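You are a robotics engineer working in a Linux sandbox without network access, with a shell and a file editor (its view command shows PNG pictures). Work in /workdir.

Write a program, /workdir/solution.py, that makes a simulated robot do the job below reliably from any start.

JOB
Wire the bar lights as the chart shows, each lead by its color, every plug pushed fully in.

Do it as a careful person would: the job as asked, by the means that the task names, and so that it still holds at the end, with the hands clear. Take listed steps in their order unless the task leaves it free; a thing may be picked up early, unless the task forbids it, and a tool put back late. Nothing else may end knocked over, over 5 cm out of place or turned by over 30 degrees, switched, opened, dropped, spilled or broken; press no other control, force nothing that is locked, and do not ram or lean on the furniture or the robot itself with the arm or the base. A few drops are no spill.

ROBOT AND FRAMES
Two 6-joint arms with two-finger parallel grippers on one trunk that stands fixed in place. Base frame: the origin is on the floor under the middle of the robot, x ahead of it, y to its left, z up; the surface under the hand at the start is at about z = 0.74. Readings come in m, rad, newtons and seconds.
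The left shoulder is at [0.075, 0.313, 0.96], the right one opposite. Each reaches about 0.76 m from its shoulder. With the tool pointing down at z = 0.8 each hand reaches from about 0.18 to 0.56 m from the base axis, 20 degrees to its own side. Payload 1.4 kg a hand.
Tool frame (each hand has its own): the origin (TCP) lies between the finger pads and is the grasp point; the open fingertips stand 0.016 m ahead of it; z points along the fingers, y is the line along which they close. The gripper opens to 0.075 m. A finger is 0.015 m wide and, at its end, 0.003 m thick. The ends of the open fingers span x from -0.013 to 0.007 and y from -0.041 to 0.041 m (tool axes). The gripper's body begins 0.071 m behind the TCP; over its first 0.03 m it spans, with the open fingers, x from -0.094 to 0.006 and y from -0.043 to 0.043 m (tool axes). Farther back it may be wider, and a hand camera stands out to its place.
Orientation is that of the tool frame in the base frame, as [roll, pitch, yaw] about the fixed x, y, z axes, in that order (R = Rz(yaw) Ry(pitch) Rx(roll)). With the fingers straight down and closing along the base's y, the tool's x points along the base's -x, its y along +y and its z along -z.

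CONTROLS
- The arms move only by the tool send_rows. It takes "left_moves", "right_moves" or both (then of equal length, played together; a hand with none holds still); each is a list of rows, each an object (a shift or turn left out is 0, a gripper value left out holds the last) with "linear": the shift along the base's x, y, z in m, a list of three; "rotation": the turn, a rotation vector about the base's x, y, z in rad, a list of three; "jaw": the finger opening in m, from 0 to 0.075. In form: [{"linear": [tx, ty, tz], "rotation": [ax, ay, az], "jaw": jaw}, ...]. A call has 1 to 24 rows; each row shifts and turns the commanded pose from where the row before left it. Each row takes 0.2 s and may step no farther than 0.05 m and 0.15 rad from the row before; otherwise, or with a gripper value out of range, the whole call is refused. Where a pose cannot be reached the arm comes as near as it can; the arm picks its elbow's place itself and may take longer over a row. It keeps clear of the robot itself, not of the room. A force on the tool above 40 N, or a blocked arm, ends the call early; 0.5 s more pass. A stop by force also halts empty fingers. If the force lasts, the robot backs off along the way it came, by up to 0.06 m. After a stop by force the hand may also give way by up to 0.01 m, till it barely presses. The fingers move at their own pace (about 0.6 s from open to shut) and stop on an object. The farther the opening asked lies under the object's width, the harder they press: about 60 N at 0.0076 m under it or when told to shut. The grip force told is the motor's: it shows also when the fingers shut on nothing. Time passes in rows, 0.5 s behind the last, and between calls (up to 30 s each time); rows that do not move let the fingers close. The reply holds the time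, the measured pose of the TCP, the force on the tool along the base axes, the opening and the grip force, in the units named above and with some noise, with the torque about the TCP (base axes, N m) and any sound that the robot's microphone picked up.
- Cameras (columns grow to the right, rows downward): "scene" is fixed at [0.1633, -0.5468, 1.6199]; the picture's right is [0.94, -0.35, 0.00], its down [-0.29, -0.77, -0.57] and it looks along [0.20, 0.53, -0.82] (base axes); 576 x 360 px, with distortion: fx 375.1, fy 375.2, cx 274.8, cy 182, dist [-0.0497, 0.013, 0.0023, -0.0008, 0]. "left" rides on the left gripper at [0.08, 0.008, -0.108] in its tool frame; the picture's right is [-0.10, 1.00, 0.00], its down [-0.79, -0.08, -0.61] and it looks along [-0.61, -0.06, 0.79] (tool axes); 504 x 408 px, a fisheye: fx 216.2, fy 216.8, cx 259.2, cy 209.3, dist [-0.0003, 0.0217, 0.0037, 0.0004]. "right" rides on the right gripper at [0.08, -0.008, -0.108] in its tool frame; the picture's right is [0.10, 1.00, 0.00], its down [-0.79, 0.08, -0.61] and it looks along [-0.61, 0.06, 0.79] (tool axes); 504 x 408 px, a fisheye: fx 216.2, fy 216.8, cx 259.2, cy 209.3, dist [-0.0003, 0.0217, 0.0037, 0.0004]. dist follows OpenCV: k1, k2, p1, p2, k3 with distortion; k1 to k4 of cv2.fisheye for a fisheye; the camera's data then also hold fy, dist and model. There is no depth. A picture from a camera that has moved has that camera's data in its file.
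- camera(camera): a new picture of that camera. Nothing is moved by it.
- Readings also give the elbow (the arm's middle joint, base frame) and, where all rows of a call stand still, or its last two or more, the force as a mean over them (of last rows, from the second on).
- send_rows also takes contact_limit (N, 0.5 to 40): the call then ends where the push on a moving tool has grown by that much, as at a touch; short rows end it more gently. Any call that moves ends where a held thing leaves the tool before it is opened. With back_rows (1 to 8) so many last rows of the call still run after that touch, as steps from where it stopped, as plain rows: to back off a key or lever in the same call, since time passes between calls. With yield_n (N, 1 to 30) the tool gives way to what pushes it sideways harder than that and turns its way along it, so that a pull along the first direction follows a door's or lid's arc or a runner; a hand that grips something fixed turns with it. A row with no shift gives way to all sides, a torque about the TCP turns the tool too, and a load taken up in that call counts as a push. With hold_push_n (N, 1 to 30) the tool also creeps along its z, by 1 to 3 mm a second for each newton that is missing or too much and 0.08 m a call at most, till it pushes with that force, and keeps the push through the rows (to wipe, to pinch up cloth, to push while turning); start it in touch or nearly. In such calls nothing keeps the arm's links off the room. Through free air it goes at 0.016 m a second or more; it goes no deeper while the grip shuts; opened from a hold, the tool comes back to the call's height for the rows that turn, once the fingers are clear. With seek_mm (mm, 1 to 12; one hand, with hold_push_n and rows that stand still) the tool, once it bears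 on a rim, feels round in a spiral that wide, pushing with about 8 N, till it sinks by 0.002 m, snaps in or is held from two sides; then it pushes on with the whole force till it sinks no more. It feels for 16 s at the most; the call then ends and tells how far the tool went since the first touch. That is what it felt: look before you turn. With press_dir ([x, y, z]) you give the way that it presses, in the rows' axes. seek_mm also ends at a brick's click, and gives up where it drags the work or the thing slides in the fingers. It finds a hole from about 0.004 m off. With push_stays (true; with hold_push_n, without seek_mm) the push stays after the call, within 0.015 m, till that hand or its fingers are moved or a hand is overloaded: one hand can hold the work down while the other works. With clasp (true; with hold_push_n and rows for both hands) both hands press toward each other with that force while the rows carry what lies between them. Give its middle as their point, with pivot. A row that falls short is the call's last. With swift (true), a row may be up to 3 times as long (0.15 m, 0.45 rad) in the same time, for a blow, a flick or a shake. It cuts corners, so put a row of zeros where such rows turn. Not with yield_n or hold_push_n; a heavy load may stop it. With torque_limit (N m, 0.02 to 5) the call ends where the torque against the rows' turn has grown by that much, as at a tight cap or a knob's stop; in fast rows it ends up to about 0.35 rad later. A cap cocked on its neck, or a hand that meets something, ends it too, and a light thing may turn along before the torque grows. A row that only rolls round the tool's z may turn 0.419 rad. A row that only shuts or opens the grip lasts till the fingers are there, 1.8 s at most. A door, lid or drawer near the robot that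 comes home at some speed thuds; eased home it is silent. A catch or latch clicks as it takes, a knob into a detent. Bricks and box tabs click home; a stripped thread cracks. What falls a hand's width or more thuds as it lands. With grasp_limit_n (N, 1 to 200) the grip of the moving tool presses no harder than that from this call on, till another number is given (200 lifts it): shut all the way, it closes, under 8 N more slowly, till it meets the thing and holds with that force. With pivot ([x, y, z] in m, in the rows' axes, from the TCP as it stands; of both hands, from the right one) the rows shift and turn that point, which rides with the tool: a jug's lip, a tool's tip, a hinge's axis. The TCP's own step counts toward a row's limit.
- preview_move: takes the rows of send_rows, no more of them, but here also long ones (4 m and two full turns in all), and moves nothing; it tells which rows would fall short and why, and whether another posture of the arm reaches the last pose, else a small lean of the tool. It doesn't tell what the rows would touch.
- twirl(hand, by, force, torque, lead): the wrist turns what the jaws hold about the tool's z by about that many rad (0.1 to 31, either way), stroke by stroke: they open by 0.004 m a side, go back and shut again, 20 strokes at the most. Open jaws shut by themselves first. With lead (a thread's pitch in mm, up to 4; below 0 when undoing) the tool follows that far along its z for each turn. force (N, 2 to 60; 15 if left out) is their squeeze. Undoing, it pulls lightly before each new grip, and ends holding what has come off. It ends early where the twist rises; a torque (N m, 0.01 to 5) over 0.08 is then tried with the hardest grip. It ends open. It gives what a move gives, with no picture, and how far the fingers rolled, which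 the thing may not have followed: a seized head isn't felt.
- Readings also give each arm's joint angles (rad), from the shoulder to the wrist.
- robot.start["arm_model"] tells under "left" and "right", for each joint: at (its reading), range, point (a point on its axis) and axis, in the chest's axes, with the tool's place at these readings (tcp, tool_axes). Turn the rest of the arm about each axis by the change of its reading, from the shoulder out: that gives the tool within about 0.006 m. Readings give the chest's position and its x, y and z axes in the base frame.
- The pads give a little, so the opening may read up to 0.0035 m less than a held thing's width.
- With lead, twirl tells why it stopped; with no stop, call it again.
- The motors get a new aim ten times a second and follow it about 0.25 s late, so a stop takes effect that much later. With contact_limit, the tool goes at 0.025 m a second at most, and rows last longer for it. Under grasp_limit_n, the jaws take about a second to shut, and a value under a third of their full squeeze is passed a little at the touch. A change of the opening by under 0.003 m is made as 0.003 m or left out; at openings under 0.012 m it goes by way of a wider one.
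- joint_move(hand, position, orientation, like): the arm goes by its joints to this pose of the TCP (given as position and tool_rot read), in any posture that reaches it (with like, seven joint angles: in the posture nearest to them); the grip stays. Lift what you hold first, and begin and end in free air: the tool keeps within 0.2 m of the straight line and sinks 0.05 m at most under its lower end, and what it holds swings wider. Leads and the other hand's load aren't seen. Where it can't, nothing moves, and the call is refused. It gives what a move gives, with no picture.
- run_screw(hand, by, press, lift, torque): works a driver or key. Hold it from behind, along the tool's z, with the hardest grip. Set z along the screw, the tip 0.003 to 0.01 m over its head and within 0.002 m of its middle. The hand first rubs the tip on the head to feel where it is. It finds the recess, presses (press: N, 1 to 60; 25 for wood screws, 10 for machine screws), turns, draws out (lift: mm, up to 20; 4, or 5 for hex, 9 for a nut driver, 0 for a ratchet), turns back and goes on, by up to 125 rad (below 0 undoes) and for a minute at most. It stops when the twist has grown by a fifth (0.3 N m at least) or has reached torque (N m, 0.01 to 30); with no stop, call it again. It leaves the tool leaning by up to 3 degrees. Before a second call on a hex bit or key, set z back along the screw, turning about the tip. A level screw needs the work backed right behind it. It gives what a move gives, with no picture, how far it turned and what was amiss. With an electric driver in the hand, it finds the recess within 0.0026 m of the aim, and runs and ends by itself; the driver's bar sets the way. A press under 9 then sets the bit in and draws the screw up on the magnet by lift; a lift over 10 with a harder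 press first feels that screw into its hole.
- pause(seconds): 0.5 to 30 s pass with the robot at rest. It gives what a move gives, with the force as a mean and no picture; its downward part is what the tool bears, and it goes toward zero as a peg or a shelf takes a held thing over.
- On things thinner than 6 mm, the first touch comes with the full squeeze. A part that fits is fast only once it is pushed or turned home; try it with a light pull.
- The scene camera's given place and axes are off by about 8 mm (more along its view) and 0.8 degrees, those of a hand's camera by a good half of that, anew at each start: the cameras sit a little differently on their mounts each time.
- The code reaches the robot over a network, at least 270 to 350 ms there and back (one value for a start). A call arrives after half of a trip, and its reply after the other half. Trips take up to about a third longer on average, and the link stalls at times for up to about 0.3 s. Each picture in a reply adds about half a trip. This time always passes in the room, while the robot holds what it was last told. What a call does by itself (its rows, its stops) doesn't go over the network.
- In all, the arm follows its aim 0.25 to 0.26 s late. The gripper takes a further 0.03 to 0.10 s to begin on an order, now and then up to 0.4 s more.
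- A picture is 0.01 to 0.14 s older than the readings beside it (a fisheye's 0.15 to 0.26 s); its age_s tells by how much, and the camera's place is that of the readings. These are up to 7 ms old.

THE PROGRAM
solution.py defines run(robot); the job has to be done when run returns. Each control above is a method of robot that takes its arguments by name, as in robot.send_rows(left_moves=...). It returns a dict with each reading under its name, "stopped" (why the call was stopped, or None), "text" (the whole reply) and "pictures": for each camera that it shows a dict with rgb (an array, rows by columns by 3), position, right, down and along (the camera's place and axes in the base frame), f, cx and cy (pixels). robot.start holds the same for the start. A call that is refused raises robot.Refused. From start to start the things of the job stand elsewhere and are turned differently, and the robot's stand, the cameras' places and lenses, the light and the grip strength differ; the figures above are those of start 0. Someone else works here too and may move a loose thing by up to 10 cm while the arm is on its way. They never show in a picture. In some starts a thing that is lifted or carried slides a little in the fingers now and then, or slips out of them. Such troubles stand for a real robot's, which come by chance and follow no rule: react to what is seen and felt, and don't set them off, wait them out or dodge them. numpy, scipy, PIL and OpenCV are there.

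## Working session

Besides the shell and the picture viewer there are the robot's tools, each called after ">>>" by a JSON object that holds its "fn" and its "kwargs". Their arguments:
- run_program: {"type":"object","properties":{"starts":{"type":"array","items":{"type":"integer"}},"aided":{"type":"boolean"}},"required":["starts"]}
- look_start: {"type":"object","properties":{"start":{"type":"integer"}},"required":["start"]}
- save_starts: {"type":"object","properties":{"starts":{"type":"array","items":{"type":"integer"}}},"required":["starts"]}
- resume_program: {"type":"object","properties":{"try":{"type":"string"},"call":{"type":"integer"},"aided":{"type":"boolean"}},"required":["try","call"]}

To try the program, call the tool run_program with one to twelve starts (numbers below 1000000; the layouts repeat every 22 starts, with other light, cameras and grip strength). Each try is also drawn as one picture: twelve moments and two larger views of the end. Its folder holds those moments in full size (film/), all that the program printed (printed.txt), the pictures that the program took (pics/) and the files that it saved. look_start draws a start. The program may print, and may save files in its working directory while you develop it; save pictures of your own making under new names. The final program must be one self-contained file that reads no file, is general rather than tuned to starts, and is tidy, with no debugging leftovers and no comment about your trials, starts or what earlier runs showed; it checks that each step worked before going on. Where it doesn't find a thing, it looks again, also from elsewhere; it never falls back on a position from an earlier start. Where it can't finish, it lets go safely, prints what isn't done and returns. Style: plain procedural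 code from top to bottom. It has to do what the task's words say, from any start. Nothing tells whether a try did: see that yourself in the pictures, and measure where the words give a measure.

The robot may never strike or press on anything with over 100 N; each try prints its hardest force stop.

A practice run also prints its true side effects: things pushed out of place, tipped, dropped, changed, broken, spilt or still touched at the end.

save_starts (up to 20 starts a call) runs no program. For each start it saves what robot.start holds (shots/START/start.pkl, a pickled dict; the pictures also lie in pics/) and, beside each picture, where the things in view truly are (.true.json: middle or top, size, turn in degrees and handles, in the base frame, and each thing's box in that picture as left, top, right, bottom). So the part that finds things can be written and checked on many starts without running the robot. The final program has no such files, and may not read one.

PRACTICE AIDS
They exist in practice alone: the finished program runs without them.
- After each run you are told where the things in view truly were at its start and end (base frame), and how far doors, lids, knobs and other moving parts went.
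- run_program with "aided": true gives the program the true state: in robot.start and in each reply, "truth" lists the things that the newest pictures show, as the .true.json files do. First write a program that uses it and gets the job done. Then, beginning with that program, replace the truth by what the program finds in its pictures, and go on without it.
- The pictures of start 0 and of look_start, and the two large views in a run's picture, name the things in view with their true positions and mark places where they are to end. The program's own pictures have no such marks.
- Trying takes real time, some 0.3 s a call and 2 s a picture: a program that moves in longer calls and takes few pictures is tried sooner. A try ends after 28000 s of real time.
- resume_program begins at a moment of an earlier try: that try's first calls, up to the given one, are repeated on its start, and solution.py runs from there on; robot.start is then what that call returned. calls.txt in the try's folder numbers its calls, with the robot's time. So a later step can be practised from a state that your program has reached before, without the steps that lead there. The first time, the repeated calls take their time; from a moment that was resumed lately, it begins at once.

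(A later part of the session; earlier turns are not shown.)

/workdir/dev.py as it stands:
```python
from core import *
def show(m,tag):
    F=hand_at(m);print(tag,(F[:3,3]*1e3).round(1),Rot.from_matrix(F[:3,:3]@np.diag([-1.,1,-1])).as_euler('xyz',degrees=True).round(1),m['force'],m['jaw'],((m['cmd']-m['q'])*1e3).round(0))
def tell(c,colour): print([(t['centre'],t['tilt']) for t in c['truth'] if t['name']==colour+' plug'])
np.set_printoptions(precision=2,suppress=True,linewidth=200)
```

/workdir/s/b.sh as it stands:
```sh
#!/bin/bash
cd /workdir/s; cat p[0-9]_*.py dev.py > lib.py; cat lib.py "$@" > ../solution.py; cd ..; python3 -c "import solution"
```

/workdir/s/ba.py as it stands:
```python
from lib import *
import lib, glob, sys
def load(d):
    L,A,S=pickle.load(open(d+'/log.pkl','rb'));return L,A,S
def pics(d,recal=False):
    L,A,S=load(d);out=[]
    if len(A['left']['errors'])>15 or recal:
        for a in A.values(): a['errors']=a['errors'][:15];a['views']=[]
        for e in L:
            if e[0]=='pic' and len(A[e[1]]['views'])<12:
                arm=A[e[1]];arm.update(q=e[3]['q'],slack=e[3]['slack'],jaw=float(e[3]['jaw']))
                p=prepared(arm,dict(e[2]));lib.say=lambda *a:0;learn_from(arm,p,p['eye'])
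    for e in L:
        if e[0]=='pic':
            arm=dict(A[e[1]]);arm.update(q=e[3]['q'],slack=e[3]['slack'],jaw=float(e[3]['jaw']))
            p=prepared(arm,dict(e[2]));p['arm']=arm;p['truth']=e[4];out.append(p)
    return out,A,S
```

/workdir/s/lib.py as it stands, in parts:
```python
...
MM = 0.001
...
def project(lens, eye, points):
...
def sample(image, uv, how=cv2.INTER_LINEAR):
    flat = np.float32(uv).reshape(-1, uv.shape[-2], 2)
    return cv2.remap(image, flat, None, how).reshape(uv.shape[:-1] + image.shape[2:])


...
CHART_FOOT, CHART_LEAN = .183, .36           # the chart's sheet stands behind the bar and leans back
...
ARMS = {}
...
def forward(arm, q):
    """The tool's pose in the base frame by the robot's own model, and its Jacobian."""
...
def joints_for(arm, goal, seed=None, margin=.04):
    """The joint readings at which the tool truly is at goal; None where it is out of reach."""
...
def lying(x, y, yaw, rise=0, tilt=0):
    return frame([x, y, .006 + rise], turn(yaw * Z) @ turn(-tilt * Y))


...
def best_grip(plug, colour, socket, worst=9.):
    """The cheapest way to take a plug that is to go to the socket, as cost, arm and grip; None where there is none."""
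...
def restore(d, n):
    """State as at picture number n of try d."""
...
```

View /workdir/runs/029_start0/seq.png

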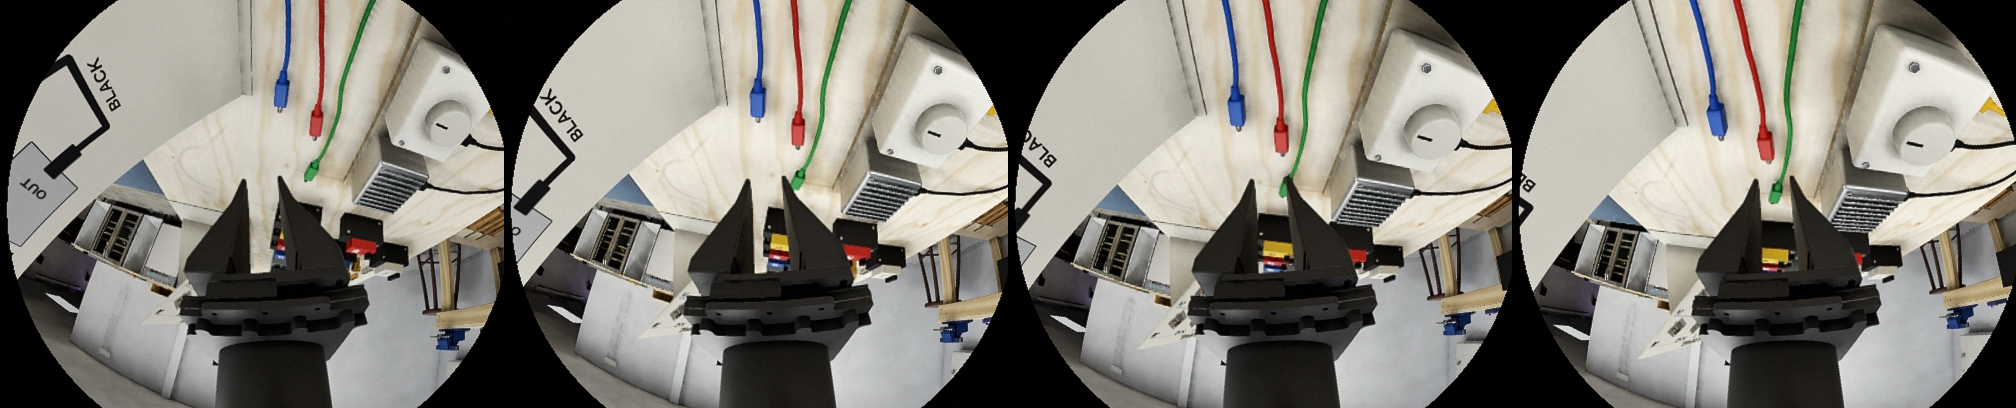

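```bash
cd /workdir/s; cat > e8.py <<'E'
def job(robot):
    arm=restore('027_start0',62)
    np.set_printoptions(precision=3,suppress=True)
    r=robot.start
    ims=[]
    for k in range(4):
        r=robot.camera(camera='scene')
        ims.append(np.uint8(r['pictures']['scene']['rgb'])[...,::-1])
        r=robot.pause(seconds=.5)
        print(r['time'],r['left_position'],r['left_joint angles'],r['left_elbow'],r['left_contact_force'],r['chest position'])
    cv2.imwrite('seq.png',np.vstack([np.hstack([cv2.resize(i[0:220,100:400],None,fx=2.5,fy=2.5) for i in ims[k:k+2]]) for k in (0,2)]))
E
./b.sh e8.py
```

```text
(no output)
```

>>> {"fn": "resume_program", "kwargs": {"try": "027_start0", "call": 208, "aided": true}}

```text
start 0: the program ran to its end; ended at 486 s after 8 calls; force stops 0; side effects: none; picture: runs/030_start0/film.png
truly, at the start (base frame, m): black lead middle [0.344, 0.192, 0.743]; black plug middle [0.345, 0.384, 0.746], turned -31.0 degrees; black plug middle [0.343, 0.001, 0.746], turned -9.0 degrees; yellow lead middle [0.41, 0.105, 0.743]; yellow plug middle [0.4, 0.296, 0.746], turned -36.0 degrees; yellow plug middle [0.421, -0.087, 0.746], turned -55.0 degrees; green lead middle [0.568, 0.192, 0.744]; green plug middle [0.572, 0.383, 0.746], turned -104.0 degrees; green plug middle [0.592, 0.002, 0.746], turned -80.0 degrees; red lead middle [0.577, 0.119, 0.743]; red plug middle [0.581, 0.308, 0.746], turned -172.0 degrees; red plug middle [0.544, -0.069, 0.746], turned 7.0 degrees; blue lead middle [0.618, 0.089, 0.743]; blue plug middle [0.619, 0.28, 0.746], turned 13.0 degrees; blue plug middle [0.618, -0.103, 0.746], turned 11.0 degrees; brown mailer left front ear middle [0.327, -0.493, 0.741], turned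 to -0.0 degrees (shut 90.0, open 0.0)
truly, at the end (base frame, m): black lead middle [0.35, 0.29, 0.75]; black plug middle [0.451, 0.335, 0.764], turned 5.0 degrees; black plug middle [0.452, 0.258, 0.764], turned -178.0 degrees; yellow lead middle [0.35, 0.177, 0.751]; yellow plug middle [0.452, 0.218, 0.765], turned 21.0 degrees; yellow plug middle [0.452, 0.156, 0.764], turned 167.0 degrees; green lead middle [0.568, 0.192, 0.744]; green plug middle [0.572, 0.383, 0.746], turned -104.0 degrees; green plug middle [0.592, 0.002, 0.746], turned -80.0 degrees; red lead middle [0.577, 0.119, 0.743]; red plug middle [0.581, 0.308, 0.746], turned -172.0 degrees; red plug middle [0.544, -0.069, 0.746], turned 7.0 degrees; blue lead middle [0.618, 0.089, 0.743]; blue plug middle [0.619, 0.28, 0.746], turned 13.0 degrees; blue plug middle [0.618, -0.103, 0.746], turned 11.0 degrees; yellow breaker middle [0.57, 0.48, 0.774], turned -90.0 degrees
truly, parts that move: brown mailer left front ear turns from 90 (shut) to 0 (open) degrees: -0 at the start, -0 to -0 on the way, -0 at the end
480.3 [0.5815, 0.294, 0.7995] [0.082, 1.297, 0.0, 0.473, 1.421, 2.042, 1.71] [0.3331, 0.2778, 1.0313] [4.2, -0.9, -0.3] [0.0, -0.0, 0.96]
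482.1 [0.5811, 0.2939, 0.7992] [0.082, 1.297, 0.0, 0.475, 1.421, 2.042, 1.71] [0.3331, 0.2778, 1.0313] [4.6, -0.9, 0.5] [0.0, -0.0, 0.96]
484.0 [0.581, 0.2939, 0.7991] [0.082, 1.297, 0.0, 0.475, 1.421, 2.042, 1.71] [0.3331, 0.2778, 1.0313] [2.9, -0.9, -0.2] [0.0, -0.0, 0.96]
485.9 [0.5808, 0.2941, 0.7991] [0.082, 1.297, 0.0, 0.476, 1.421, 2.042, 1.71] [0.3329, 0.2769, 1.0309] [3.4, -1.0, -0.2] [0.0, -0.0, 0.96]
seated 4 takes 0 pushes 0
```

View /workdir/runs/030_start0/seq.png

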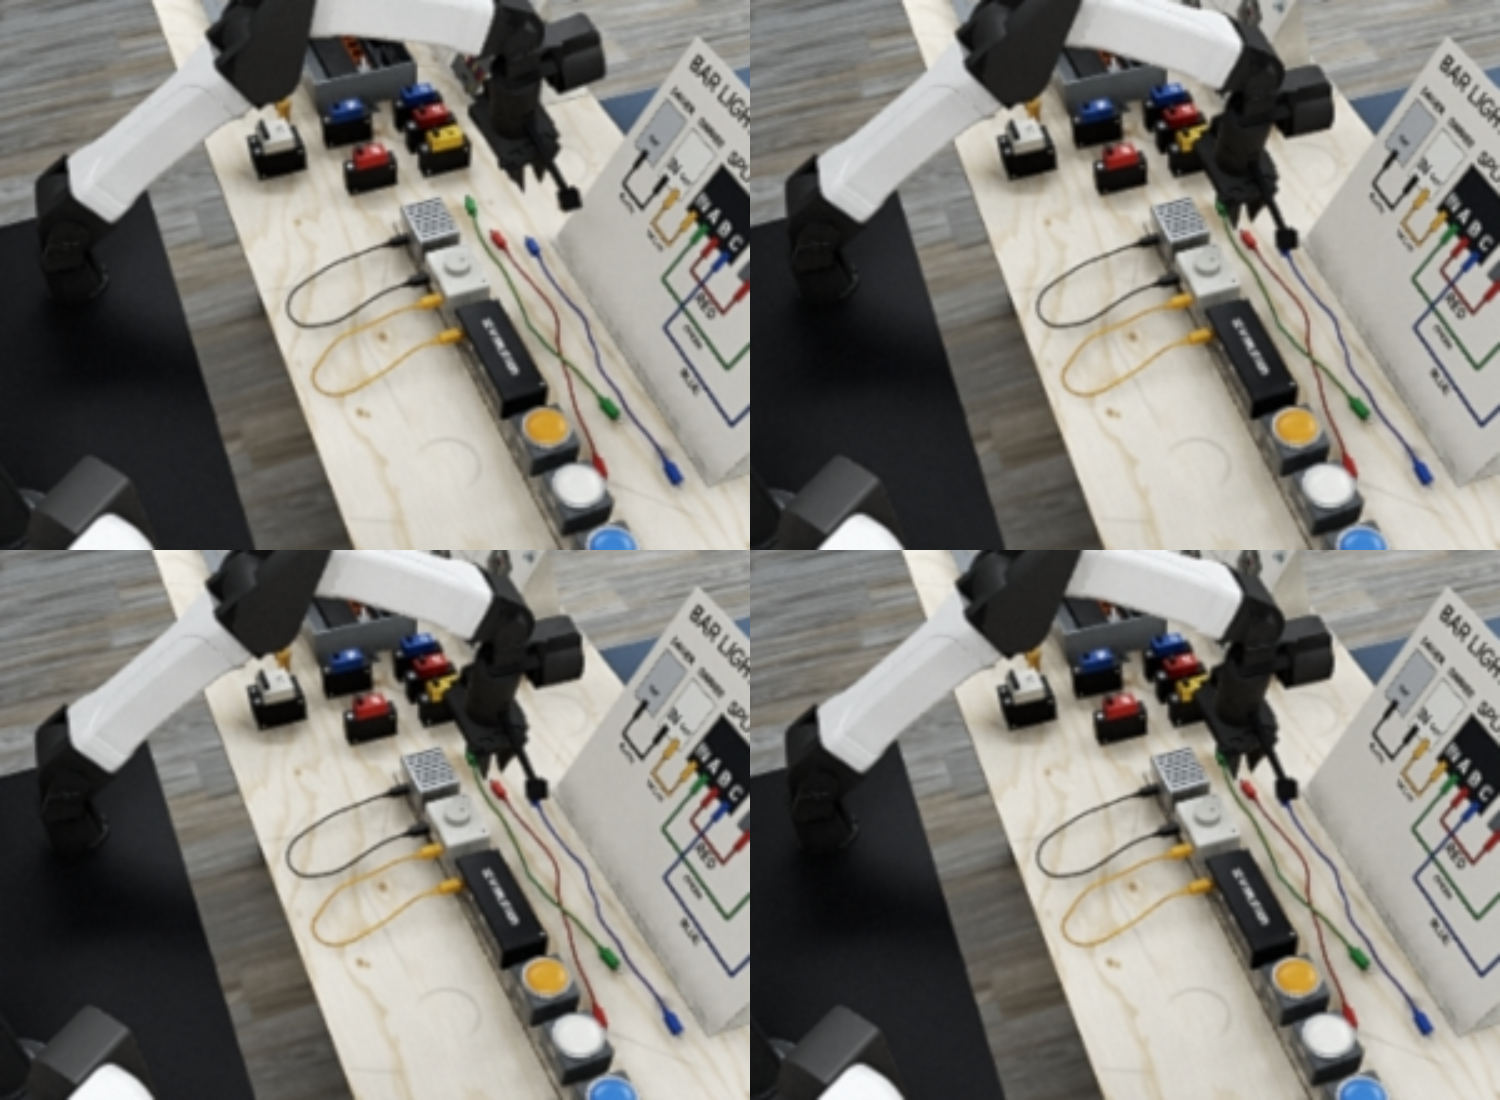

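```bash
cd /workdir/s; cat > t25.py <<'E'
from ba import *
np.set_printoptions(precision=2,suppress=True)
rows=[]
for d in sorted(glob.glob('../runs/02[2-7]_*')):
    try: L,A,S=load(d)
    except Exception: continue
    n=-1;hist={'left':[],'right':[]}
    for e in L:
        if e[0]=='move': hist[e[1]].append(e[3]['q'])
        if e[0]=='pic':
            n+=1; arm=A[e[1]]
            T=forward(arm,e[3]['q'])[0]@arm['mount']
            dd=np.linalg.norm(np.array(e[2]['position'])-T[:3,3])*1e3
            h=hist[e[1]]
            if len(h)>2: rows.append((dd,h[-1][2],h[-2][2],h[-1][3],h[-2][3],d[8:],n))
rows.sort(reverse=True)
print(len(rows))
for r in rows[:30]: print(np.array(r[:5]),r[5:])
a=np.array([r[:5] for r in rows]);m=np.minimum(a[:,1],a[:,2])
for lo,hi in ((0,.4),(.4,.5),(.5,.6),(.6,.7),(.7,.8),(.8,1),(1,1.5),(1.5,3)):
    k=(m>=lo)&(m<hi);print(lo,hi,k.sum(),np.percentile(a[k,0],[50,90,100]) if k.any() else '')
print(A['left']['range'])
E
python3 t25.py
```

```text
459
[11.68  0.71  0.28  0.71  1.37] ('027_start0', 101)
[11.4   1.04  0.29  1.15  1.28] ('027_start0', 70)
[10.76  0.28  0.75  1.37  1.19] ('027_start0', 99)
[10.66  0.28  0.75  1.37  1.19] ('027_start0', 100)
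[10.62  0.28  0.75  1.37  1.19] ('027_start0', 98)
[10.35  0.81  0.3   1.17  1.32] ('027_start0', 64)
[4.86 0.53 0.6  1.03 0.99] ('027_start0', 108)
[4.76 0.53 0.6  1.03 0.99] ('027_start0', 109)
[4.26 0.49 1.03 1.45 1.23] ('027_start0', 80)
[3.76 0.46 1.04 1.46 1.24] ('027_start0', 62)
[2.73 1.27 0.51 0.7  1.44] ('027_start0', 77)
[1.93 0.81 0.49 1.44 1.45] ('027_start0', 81)
[1.93 1.76 1.93 0.9  0.68] ('027_start12', 71)
[1.88 2.21 2.02 0.68 0.74] ('027_start0', 132)
[1.86 0.99 0.9  1.26 1.06] ('027_start0', 73)
[1.81 1.06 1.64 1.32 1.34] ('027_start0', 28)
[1.8  0.68 0.66 0.87 1.29] ('027_start0', 107)
[1.79 1.27 0.51 0.7  1.44] ('027_start0', 76)
[1.77 0.92 0.97 1.27 1.16] ('025_start0', 43)
[1.75 1.35 2.05 0.7  0.15] ('027_start0', 22)
[1.71 1.02 0.99 1.23 1.26] ('027_start0', 74)
[1.69 0.78 0.86 1.13 0.91] ('027_start0', 127)
[1.64 1.02 1.03 1.23 1.24] ('027_start0', 67)
[ 1.61  2.2   2.18  0.11 -0.04] ('027_start0', 60)
[1.59 1.03 0.82 1.23 0.91] ('027_start0', 79)
[1.53 1.65 1.79 0.56 0.54] ('025_start1', 35)
[1.53 0.44 1.63 1.22 1.33] ('027_start12', 114)
[1.47 1.17 2.25 1.24 0.08] ('027_start0', 56)
[1.43 1.83 0.77 0.8  1.08] ('027_start0', 33)
[1.42 0.79 1.17 1.16 1.33] ('025_start0', 56)
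0 0.4 9 [10.62 11.45 11.68]
0.4 0.5 5 [1.93 4.06 4.26]
0.5 0.6 17 [1.22 3.54 4.86]
0.6 0.7 18 [0.84 1.29 1.8 ]
0.7 0.8 25 [0.97 1.42 1.69]
0.8 1 54 [0.81 1.35 1.86]
1 1.5 136 [0.65 1.11 1.81]
1.5 3 195 [0.61 1.05 1.93]
[[-2.58 -1.54  0.03 -1.54  0.03 -2.06]
 [ 3.02  2.06  3.05  1.54  3.11  2.06]]
```

```bash
cd /workdir/s; cat t17.py; cat > t26.py <<'E'
from ba import *
L,A,S=load('../runs/027_start0')
LAY=pickle.load(open('lay.pkl','rb'))
lib.ARMS.update(A)
base={n:a['errors'].copy() for n,a in A.items()}
import re
def mk(lim):
    def reaches(arm, poses, margin=.06):
        q = None
        for pose in poses:
            q = joints_for(arm, pose, q, margin)
            if q is None or q[2] < lim:
                return False
        return True
    lib.reaches=reaches
for s in range(22):
    bar,leads=LAY[s]
    for n,a in A.items(): a['errors'][12:15]=base[n][12:15]+np.array([.465,.08,.74])-bar
    out=[]
    for c in ('green','red','blue','yellow','black'):
        ps=sorted([np.array(p)-bar for p in leads[c]],key=lambda p:-p[1])
        if max(p[0] for p in ps)<.03: continue
        r=[]
        for lim in (.45,.65):
            mk(lim)
            w=[lib.best_grip(lying(p[0],p[1],sg*np.pi/2),c,'splitter B') for p,sg in zip(ps,(1,-1))]
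            r.append('/'.join('%.1f'%x[0] if x else '--' for x in w))
        out.append('%s(%d,%d|%d,%d) %s>%s'%(c[0],*(np.r_[ps[0][:2],ps[1][:2]]*1e3),*r))
    print(s,bar[:2].round(3).tolist(),'  '.join(out),flush=True)
E
timeout 570 python3 t26.py
```

```text
from ba import *
import lib
LAY=pickle.load(open('lay.pkl','rb'))
L,A,S=load('../runs/025_start0')
for s in range(22):
    bar=np.array(LAY[s][0])
    for n in A:
        ARMS[n]=dict(A[n],errors=np.r_[np.zeros(12),BAR_GUESS-bar])
    line='%2d %.3f %+.2f'%(s,bar[0],bar[1])
    for c in ('green','red','blue'):
        P=sorted([np.array(p) for p in LAY[s][1][c]],key=lambda p:-p[1]) if c in LAY[s][1] else []
        line+=' | '+c[0]
        for p in P:
            if abs(p[0])>.3: p=p-bar
            yaw=np.pi/2 if p[1]>-.0 and len(P)==1 or len(P)==2 and p[1]>np.mean([q[1] for q in P])-(bar[1] if abs(P[0][0])>.3 else 0) else -np.pi/2
            b=best_grip(lying(p[0],p[1],yaw),c,[],12)
            line+=' (%3.0f,%4.0f) %s'%(p[0]*1e3,p[1]*1e3,'%s%s%02d%+03d'%(b[1]['name'][0].upper(),'fb'[b[2][0]],b[2][1],b[2][2]) if b else '-------')
    print(line)
0 [0.465, 0.08] g(106,303|126,-77) 1.4/2.2>1.4/2.4  r(115,228|79,-148) 1.4/-->1.5/--  b(153,200|152,-182) 2.2/3.3>2.4/3.3
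1 [0.465, -0.02] g(85,204|85,-179) 4.6/1.0>4.6/1.1  r(100,84|100,-299) 0.6/0.0>1.6/0.0  b(154,211|153,-172) 4.5/1.2>4.5/1.4
2 [0.515, 0.03] g(149,268|123,-113) 5.1/3.7>5.1/3.9  r(69,120|87,-262) --/4.2>--/4.8  b(164,191|164,-192) 5.3/4.1>5.5/4.3
3 [0.465, -0.02] g(87,206|124,-176) 4.3/0.5>4.3/0.8  r(79,144|74,-239) --/-->--/--  b(147,259|83,-103) 2.2/3.3>2.4/4.1
4 [0.465, -0.02] g(129,236|87,-144) 2.2/2.7>2.2/2.7  r(81,101|177,-269) --/1.2>--/1.2  b(161,183|103,-192) 4.7/0.1>4.7/0.4
5 [0.465, -0.02] g(171,290|128,-89) 4.5/2.9>4.7/2.9  r(94,101|188,-271) 1.8/1.4>4.5/1.4  b(71,163|151,-211) --/0.8>--/1.0
6 [0.465, 0.08] g(92,278|89,-105) 1.1/3.6>1.1/5.2  r(108,133|103,-251) 1.8/0.5>1.8/0.5  b(156,236|155,-148) 2.2/3.7>2.2/3.7
7 [0.465, -0.02] g(128,221|130,-162) 2.2/1.0>2.4/1.0  r(71,177|108,-205) --/0.1>--/0.4  b(91,225|79,-157) 2.8/3.6>2.8/4.7
8 [0.465, -0.02] g(83,331|142,-47) 1.1/3.3>1.1/3.3  r(85,105|162,-270) --/0.8>--/1.0  b(113,236|87,-144) 1.8/2.7>2.0/2.7
9 [0.465, 0.03] g(133,255|78,-123) 1.8/4.3>2.0/--  r(104,129|141,-253) 2.0/0.8>2.4/0.8  b(173,311|157,-71) 2.4/3.7>4.7/3.7
10 [0.465, -0.12] g(81,185|92,-194) --/0.1>--/0.1  r(75,111|79,-269) --/1.7>--/2.9  b(153,179|126,-203) 3.8/0.1>3.8/0.4
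11 [0.515, 0.03] g(133,216|131,-166) 4.7/3.7>4.9/3.7  r(101,74|100,-309) 4.8/0.8>7.1/0.8  b(135,293|72,-84) 4.7/-->4.7/--
12 [0.465, -0.02] g(69,174|70,-210) --/-->--/--  r(79,106|72,-274) --/-->--/--  b(106,187|142,-193) 2.5/0.8>3.3/1.0
13 [0.515, 0.03] g(81,164|70,-219) --/-->--/--  r(104,67|84,-315) 4.7/3.0>6.7/3.0  b(162,183|145,-199) 5.3/3.7>5.5/3.9
14 [0.515, 0.03] g(180,266|122,-112) 5.5/3.7>5.9/3.9  r(134,126|142,-254) 5.1/3.5>5.3/3.7  b(95,189|124,-192) 4.9/3.3>7.0/3.5
15 [0.515, -0.02] g(188,270|140,-110) --/3.7>--/3.9  r(104,101|99,-282) 7.6/0.5>7.6/1.0  b(118,206|132,-177) 4.7/3.5>4.9/3.5
16 [0.465, -0.02] g(80,200|127,-178) 5.6/0.5>5.6/0.8  r(125,112|81,-259) 1.4/1.6>4.3/1.6  b(129,148|71,-223) 4.3/-->4.3/--
17 [0.465, -0.02] g(86,242|75,-141) 3.6/-->3.6/--  r(121,128|79,-253) 4.3/1.4>4.3/1.4  b(156,204|160,-180) 4.5/1.2>4.7/1.4Traceback (most recent call last):
  File "/workdir/s/t26.py", line 28, in <module>
    out.append('%s(%d,%d|%d,%d) %s>%s'%(c[0],*(np.r_[ps[0][:2],ps[1][:2]]*1e3),*r))
                                                               ~~^^^
IndexError: list index out of range
```

```bash
cd /workdir/s; cat > t27.py <<'E'
from ba import *
ims=[]
for d,ns in (('027_start0',(1,3,18)),('027_start12',(2,4,20)),('022_start15',(1,3,18))):
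    try: P,A,S=pics('../runs/'+d)
    except Exception as e: print(d,e); continue
    for n in ns:
        p=P[n]
        u,v=np.meshgrid(np.arange(-230,230)*MM,np.arange(300,0,-1)*MM)
        pts=np.dstack([CHART_FOOT+CHART_LEAN*v,-u,v])
        im=sample(np.uint8(p['rgb']),project(p,p['eye'],pts),cv2.INTER_CUBIC)[...,::-1].copy()
        im[::50,:,1]//=2; im[:,30::50,1]//=2
        ims.append(im); print(d,n,p['eye'][:3,3]*1e3)
cv2.imwrite('../v/a.png',np.vstack([np.hstack(ims[i:i+3]) for i in range(0,len(ims),3)]))
E
ls -d ../runs/*start15; python3 t27.py
```

```text
../runs/006_start15
../runs/007_start15
../runs/019_start15
../runs/020_start15
027_start0 1 [-179.7  220.4  214.4]
027_start0 3 [-161.6  -16.7  189.2]
027_start0 18 [-113.6  -64.9  140.6]
027_start12 2 [-112.8  336.8  201.2]
027_start12 4 [-161.1   83.5  126.9]
027_start12 20 [-179.3 -131.7  246.5]
022_start15 [Errno 2] No such file or directory: '../runs/022_start15/log.pkl'
```

View /workdir/v/a.png

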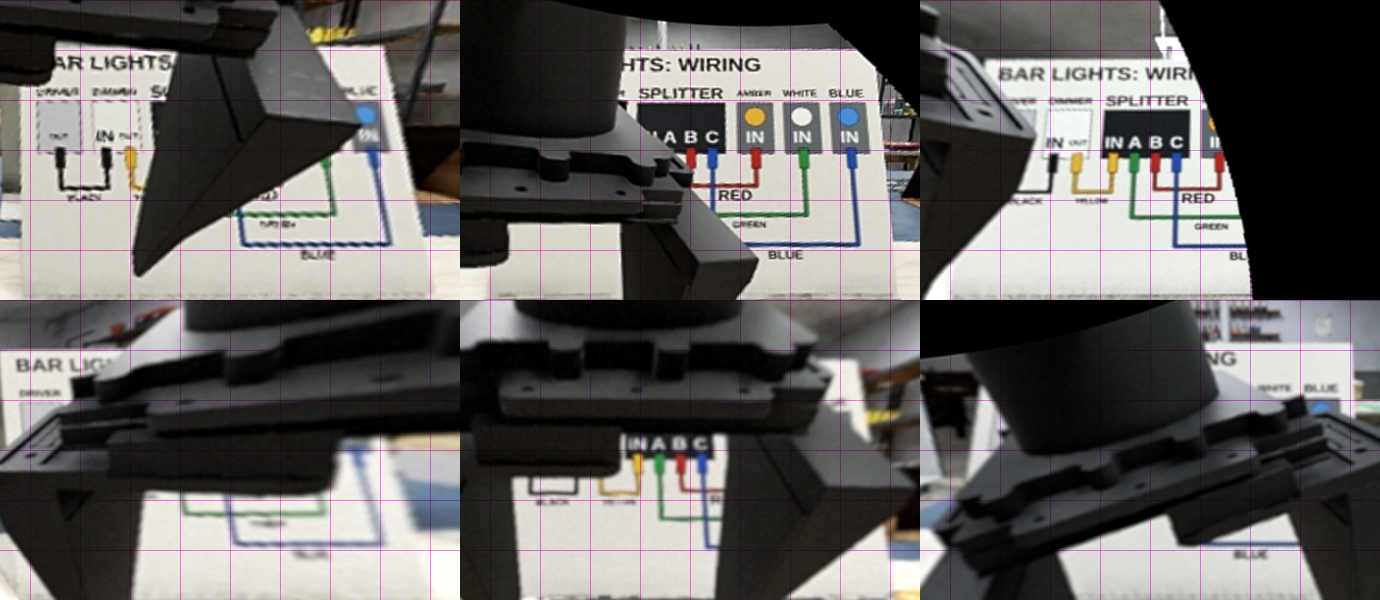

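```bash
cd /workdir/s; cat > t27.py <<'E'
from ba import *
ims=[]
LEAN=float(sys.argv[1]);FOOT=float(sys.argv[2])
for d,ns in (('027_start0',(1,3,18,106,107,96)),('027_start12',(74,78,87))):
    P,A,S=pics('../runs/'+d)
    for n in ns:
        p=P[n]
        u,v=np.meshgrid(np.arange(-230,230)*MM,np.arange(300,0,-1)*MM)
        pts=np.dstack([FOOT+LEAN*v,-u,v])
        im=sample(np.uint8(p['rgb']),project(p,p['eye'],pts),cv2.INTER_CUBIC)[...,::-1].copy()
        im[::50,:,1]//=2; im[:,30::50,1]//=2
        ims.append(im); print(d,n,p['eye'][:3,3]*1e3)
cv2.imwrite('../v/a.png',np.vstack([np.hstack(ims[i:i+3]) for i in range(0,len(ims),3)]))
E
python3 t27.py .577 .183; python3 - <<'E'
import json,glob
for f in glob.glob('/workdir/shots/0/pics/*scene.true.json'):
    for t in json.load(open(f)):
        if 'chart' in str(t)[:60] : print(t)
E
```

```text
027_start0 1 [-179.7  220.4  214.4]
027_start0 3 [-161.6  -16.7  189.2]
027_start0 18 [-113.6  -64.9  140.6]
027_start0 106 [ 17.1  26.  215.6]
027_start0 107 [ 37.6  41.  135.6]
027_start0 96 [-168.3 -100.5  140.3]
027_start12 74 [-51.3 -85.7 234.2]
027_start12 78 [-155.    83.2  145.9]
027_start12 87 [-170.9 -274.4  135.6]
```

View /workdir/v/a.png

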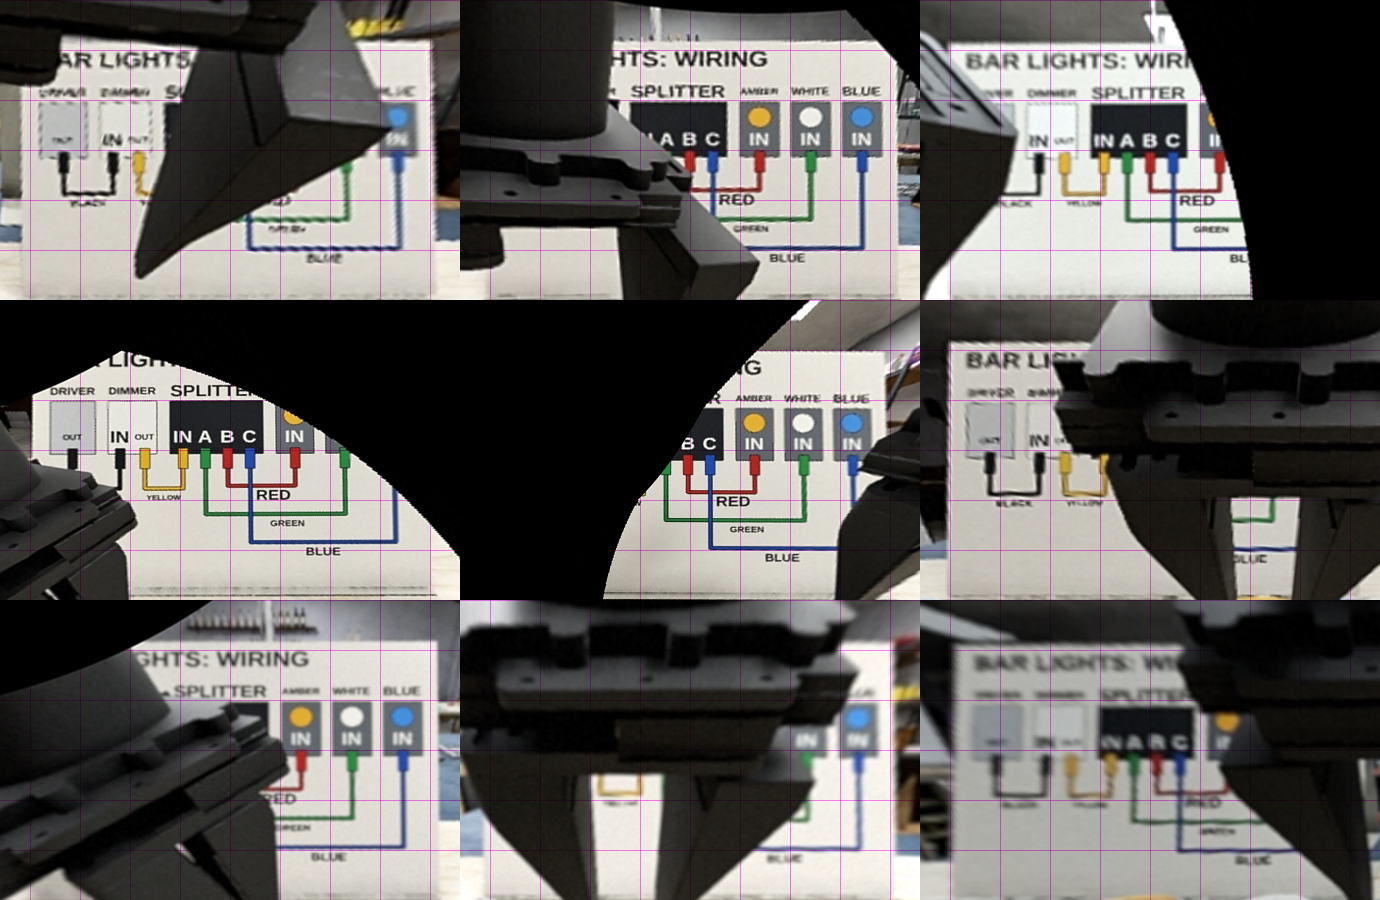

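```bash
cd /workdir/s; python3 t27.py .7 .183 >/dev/null
```

```text
(no output)
```

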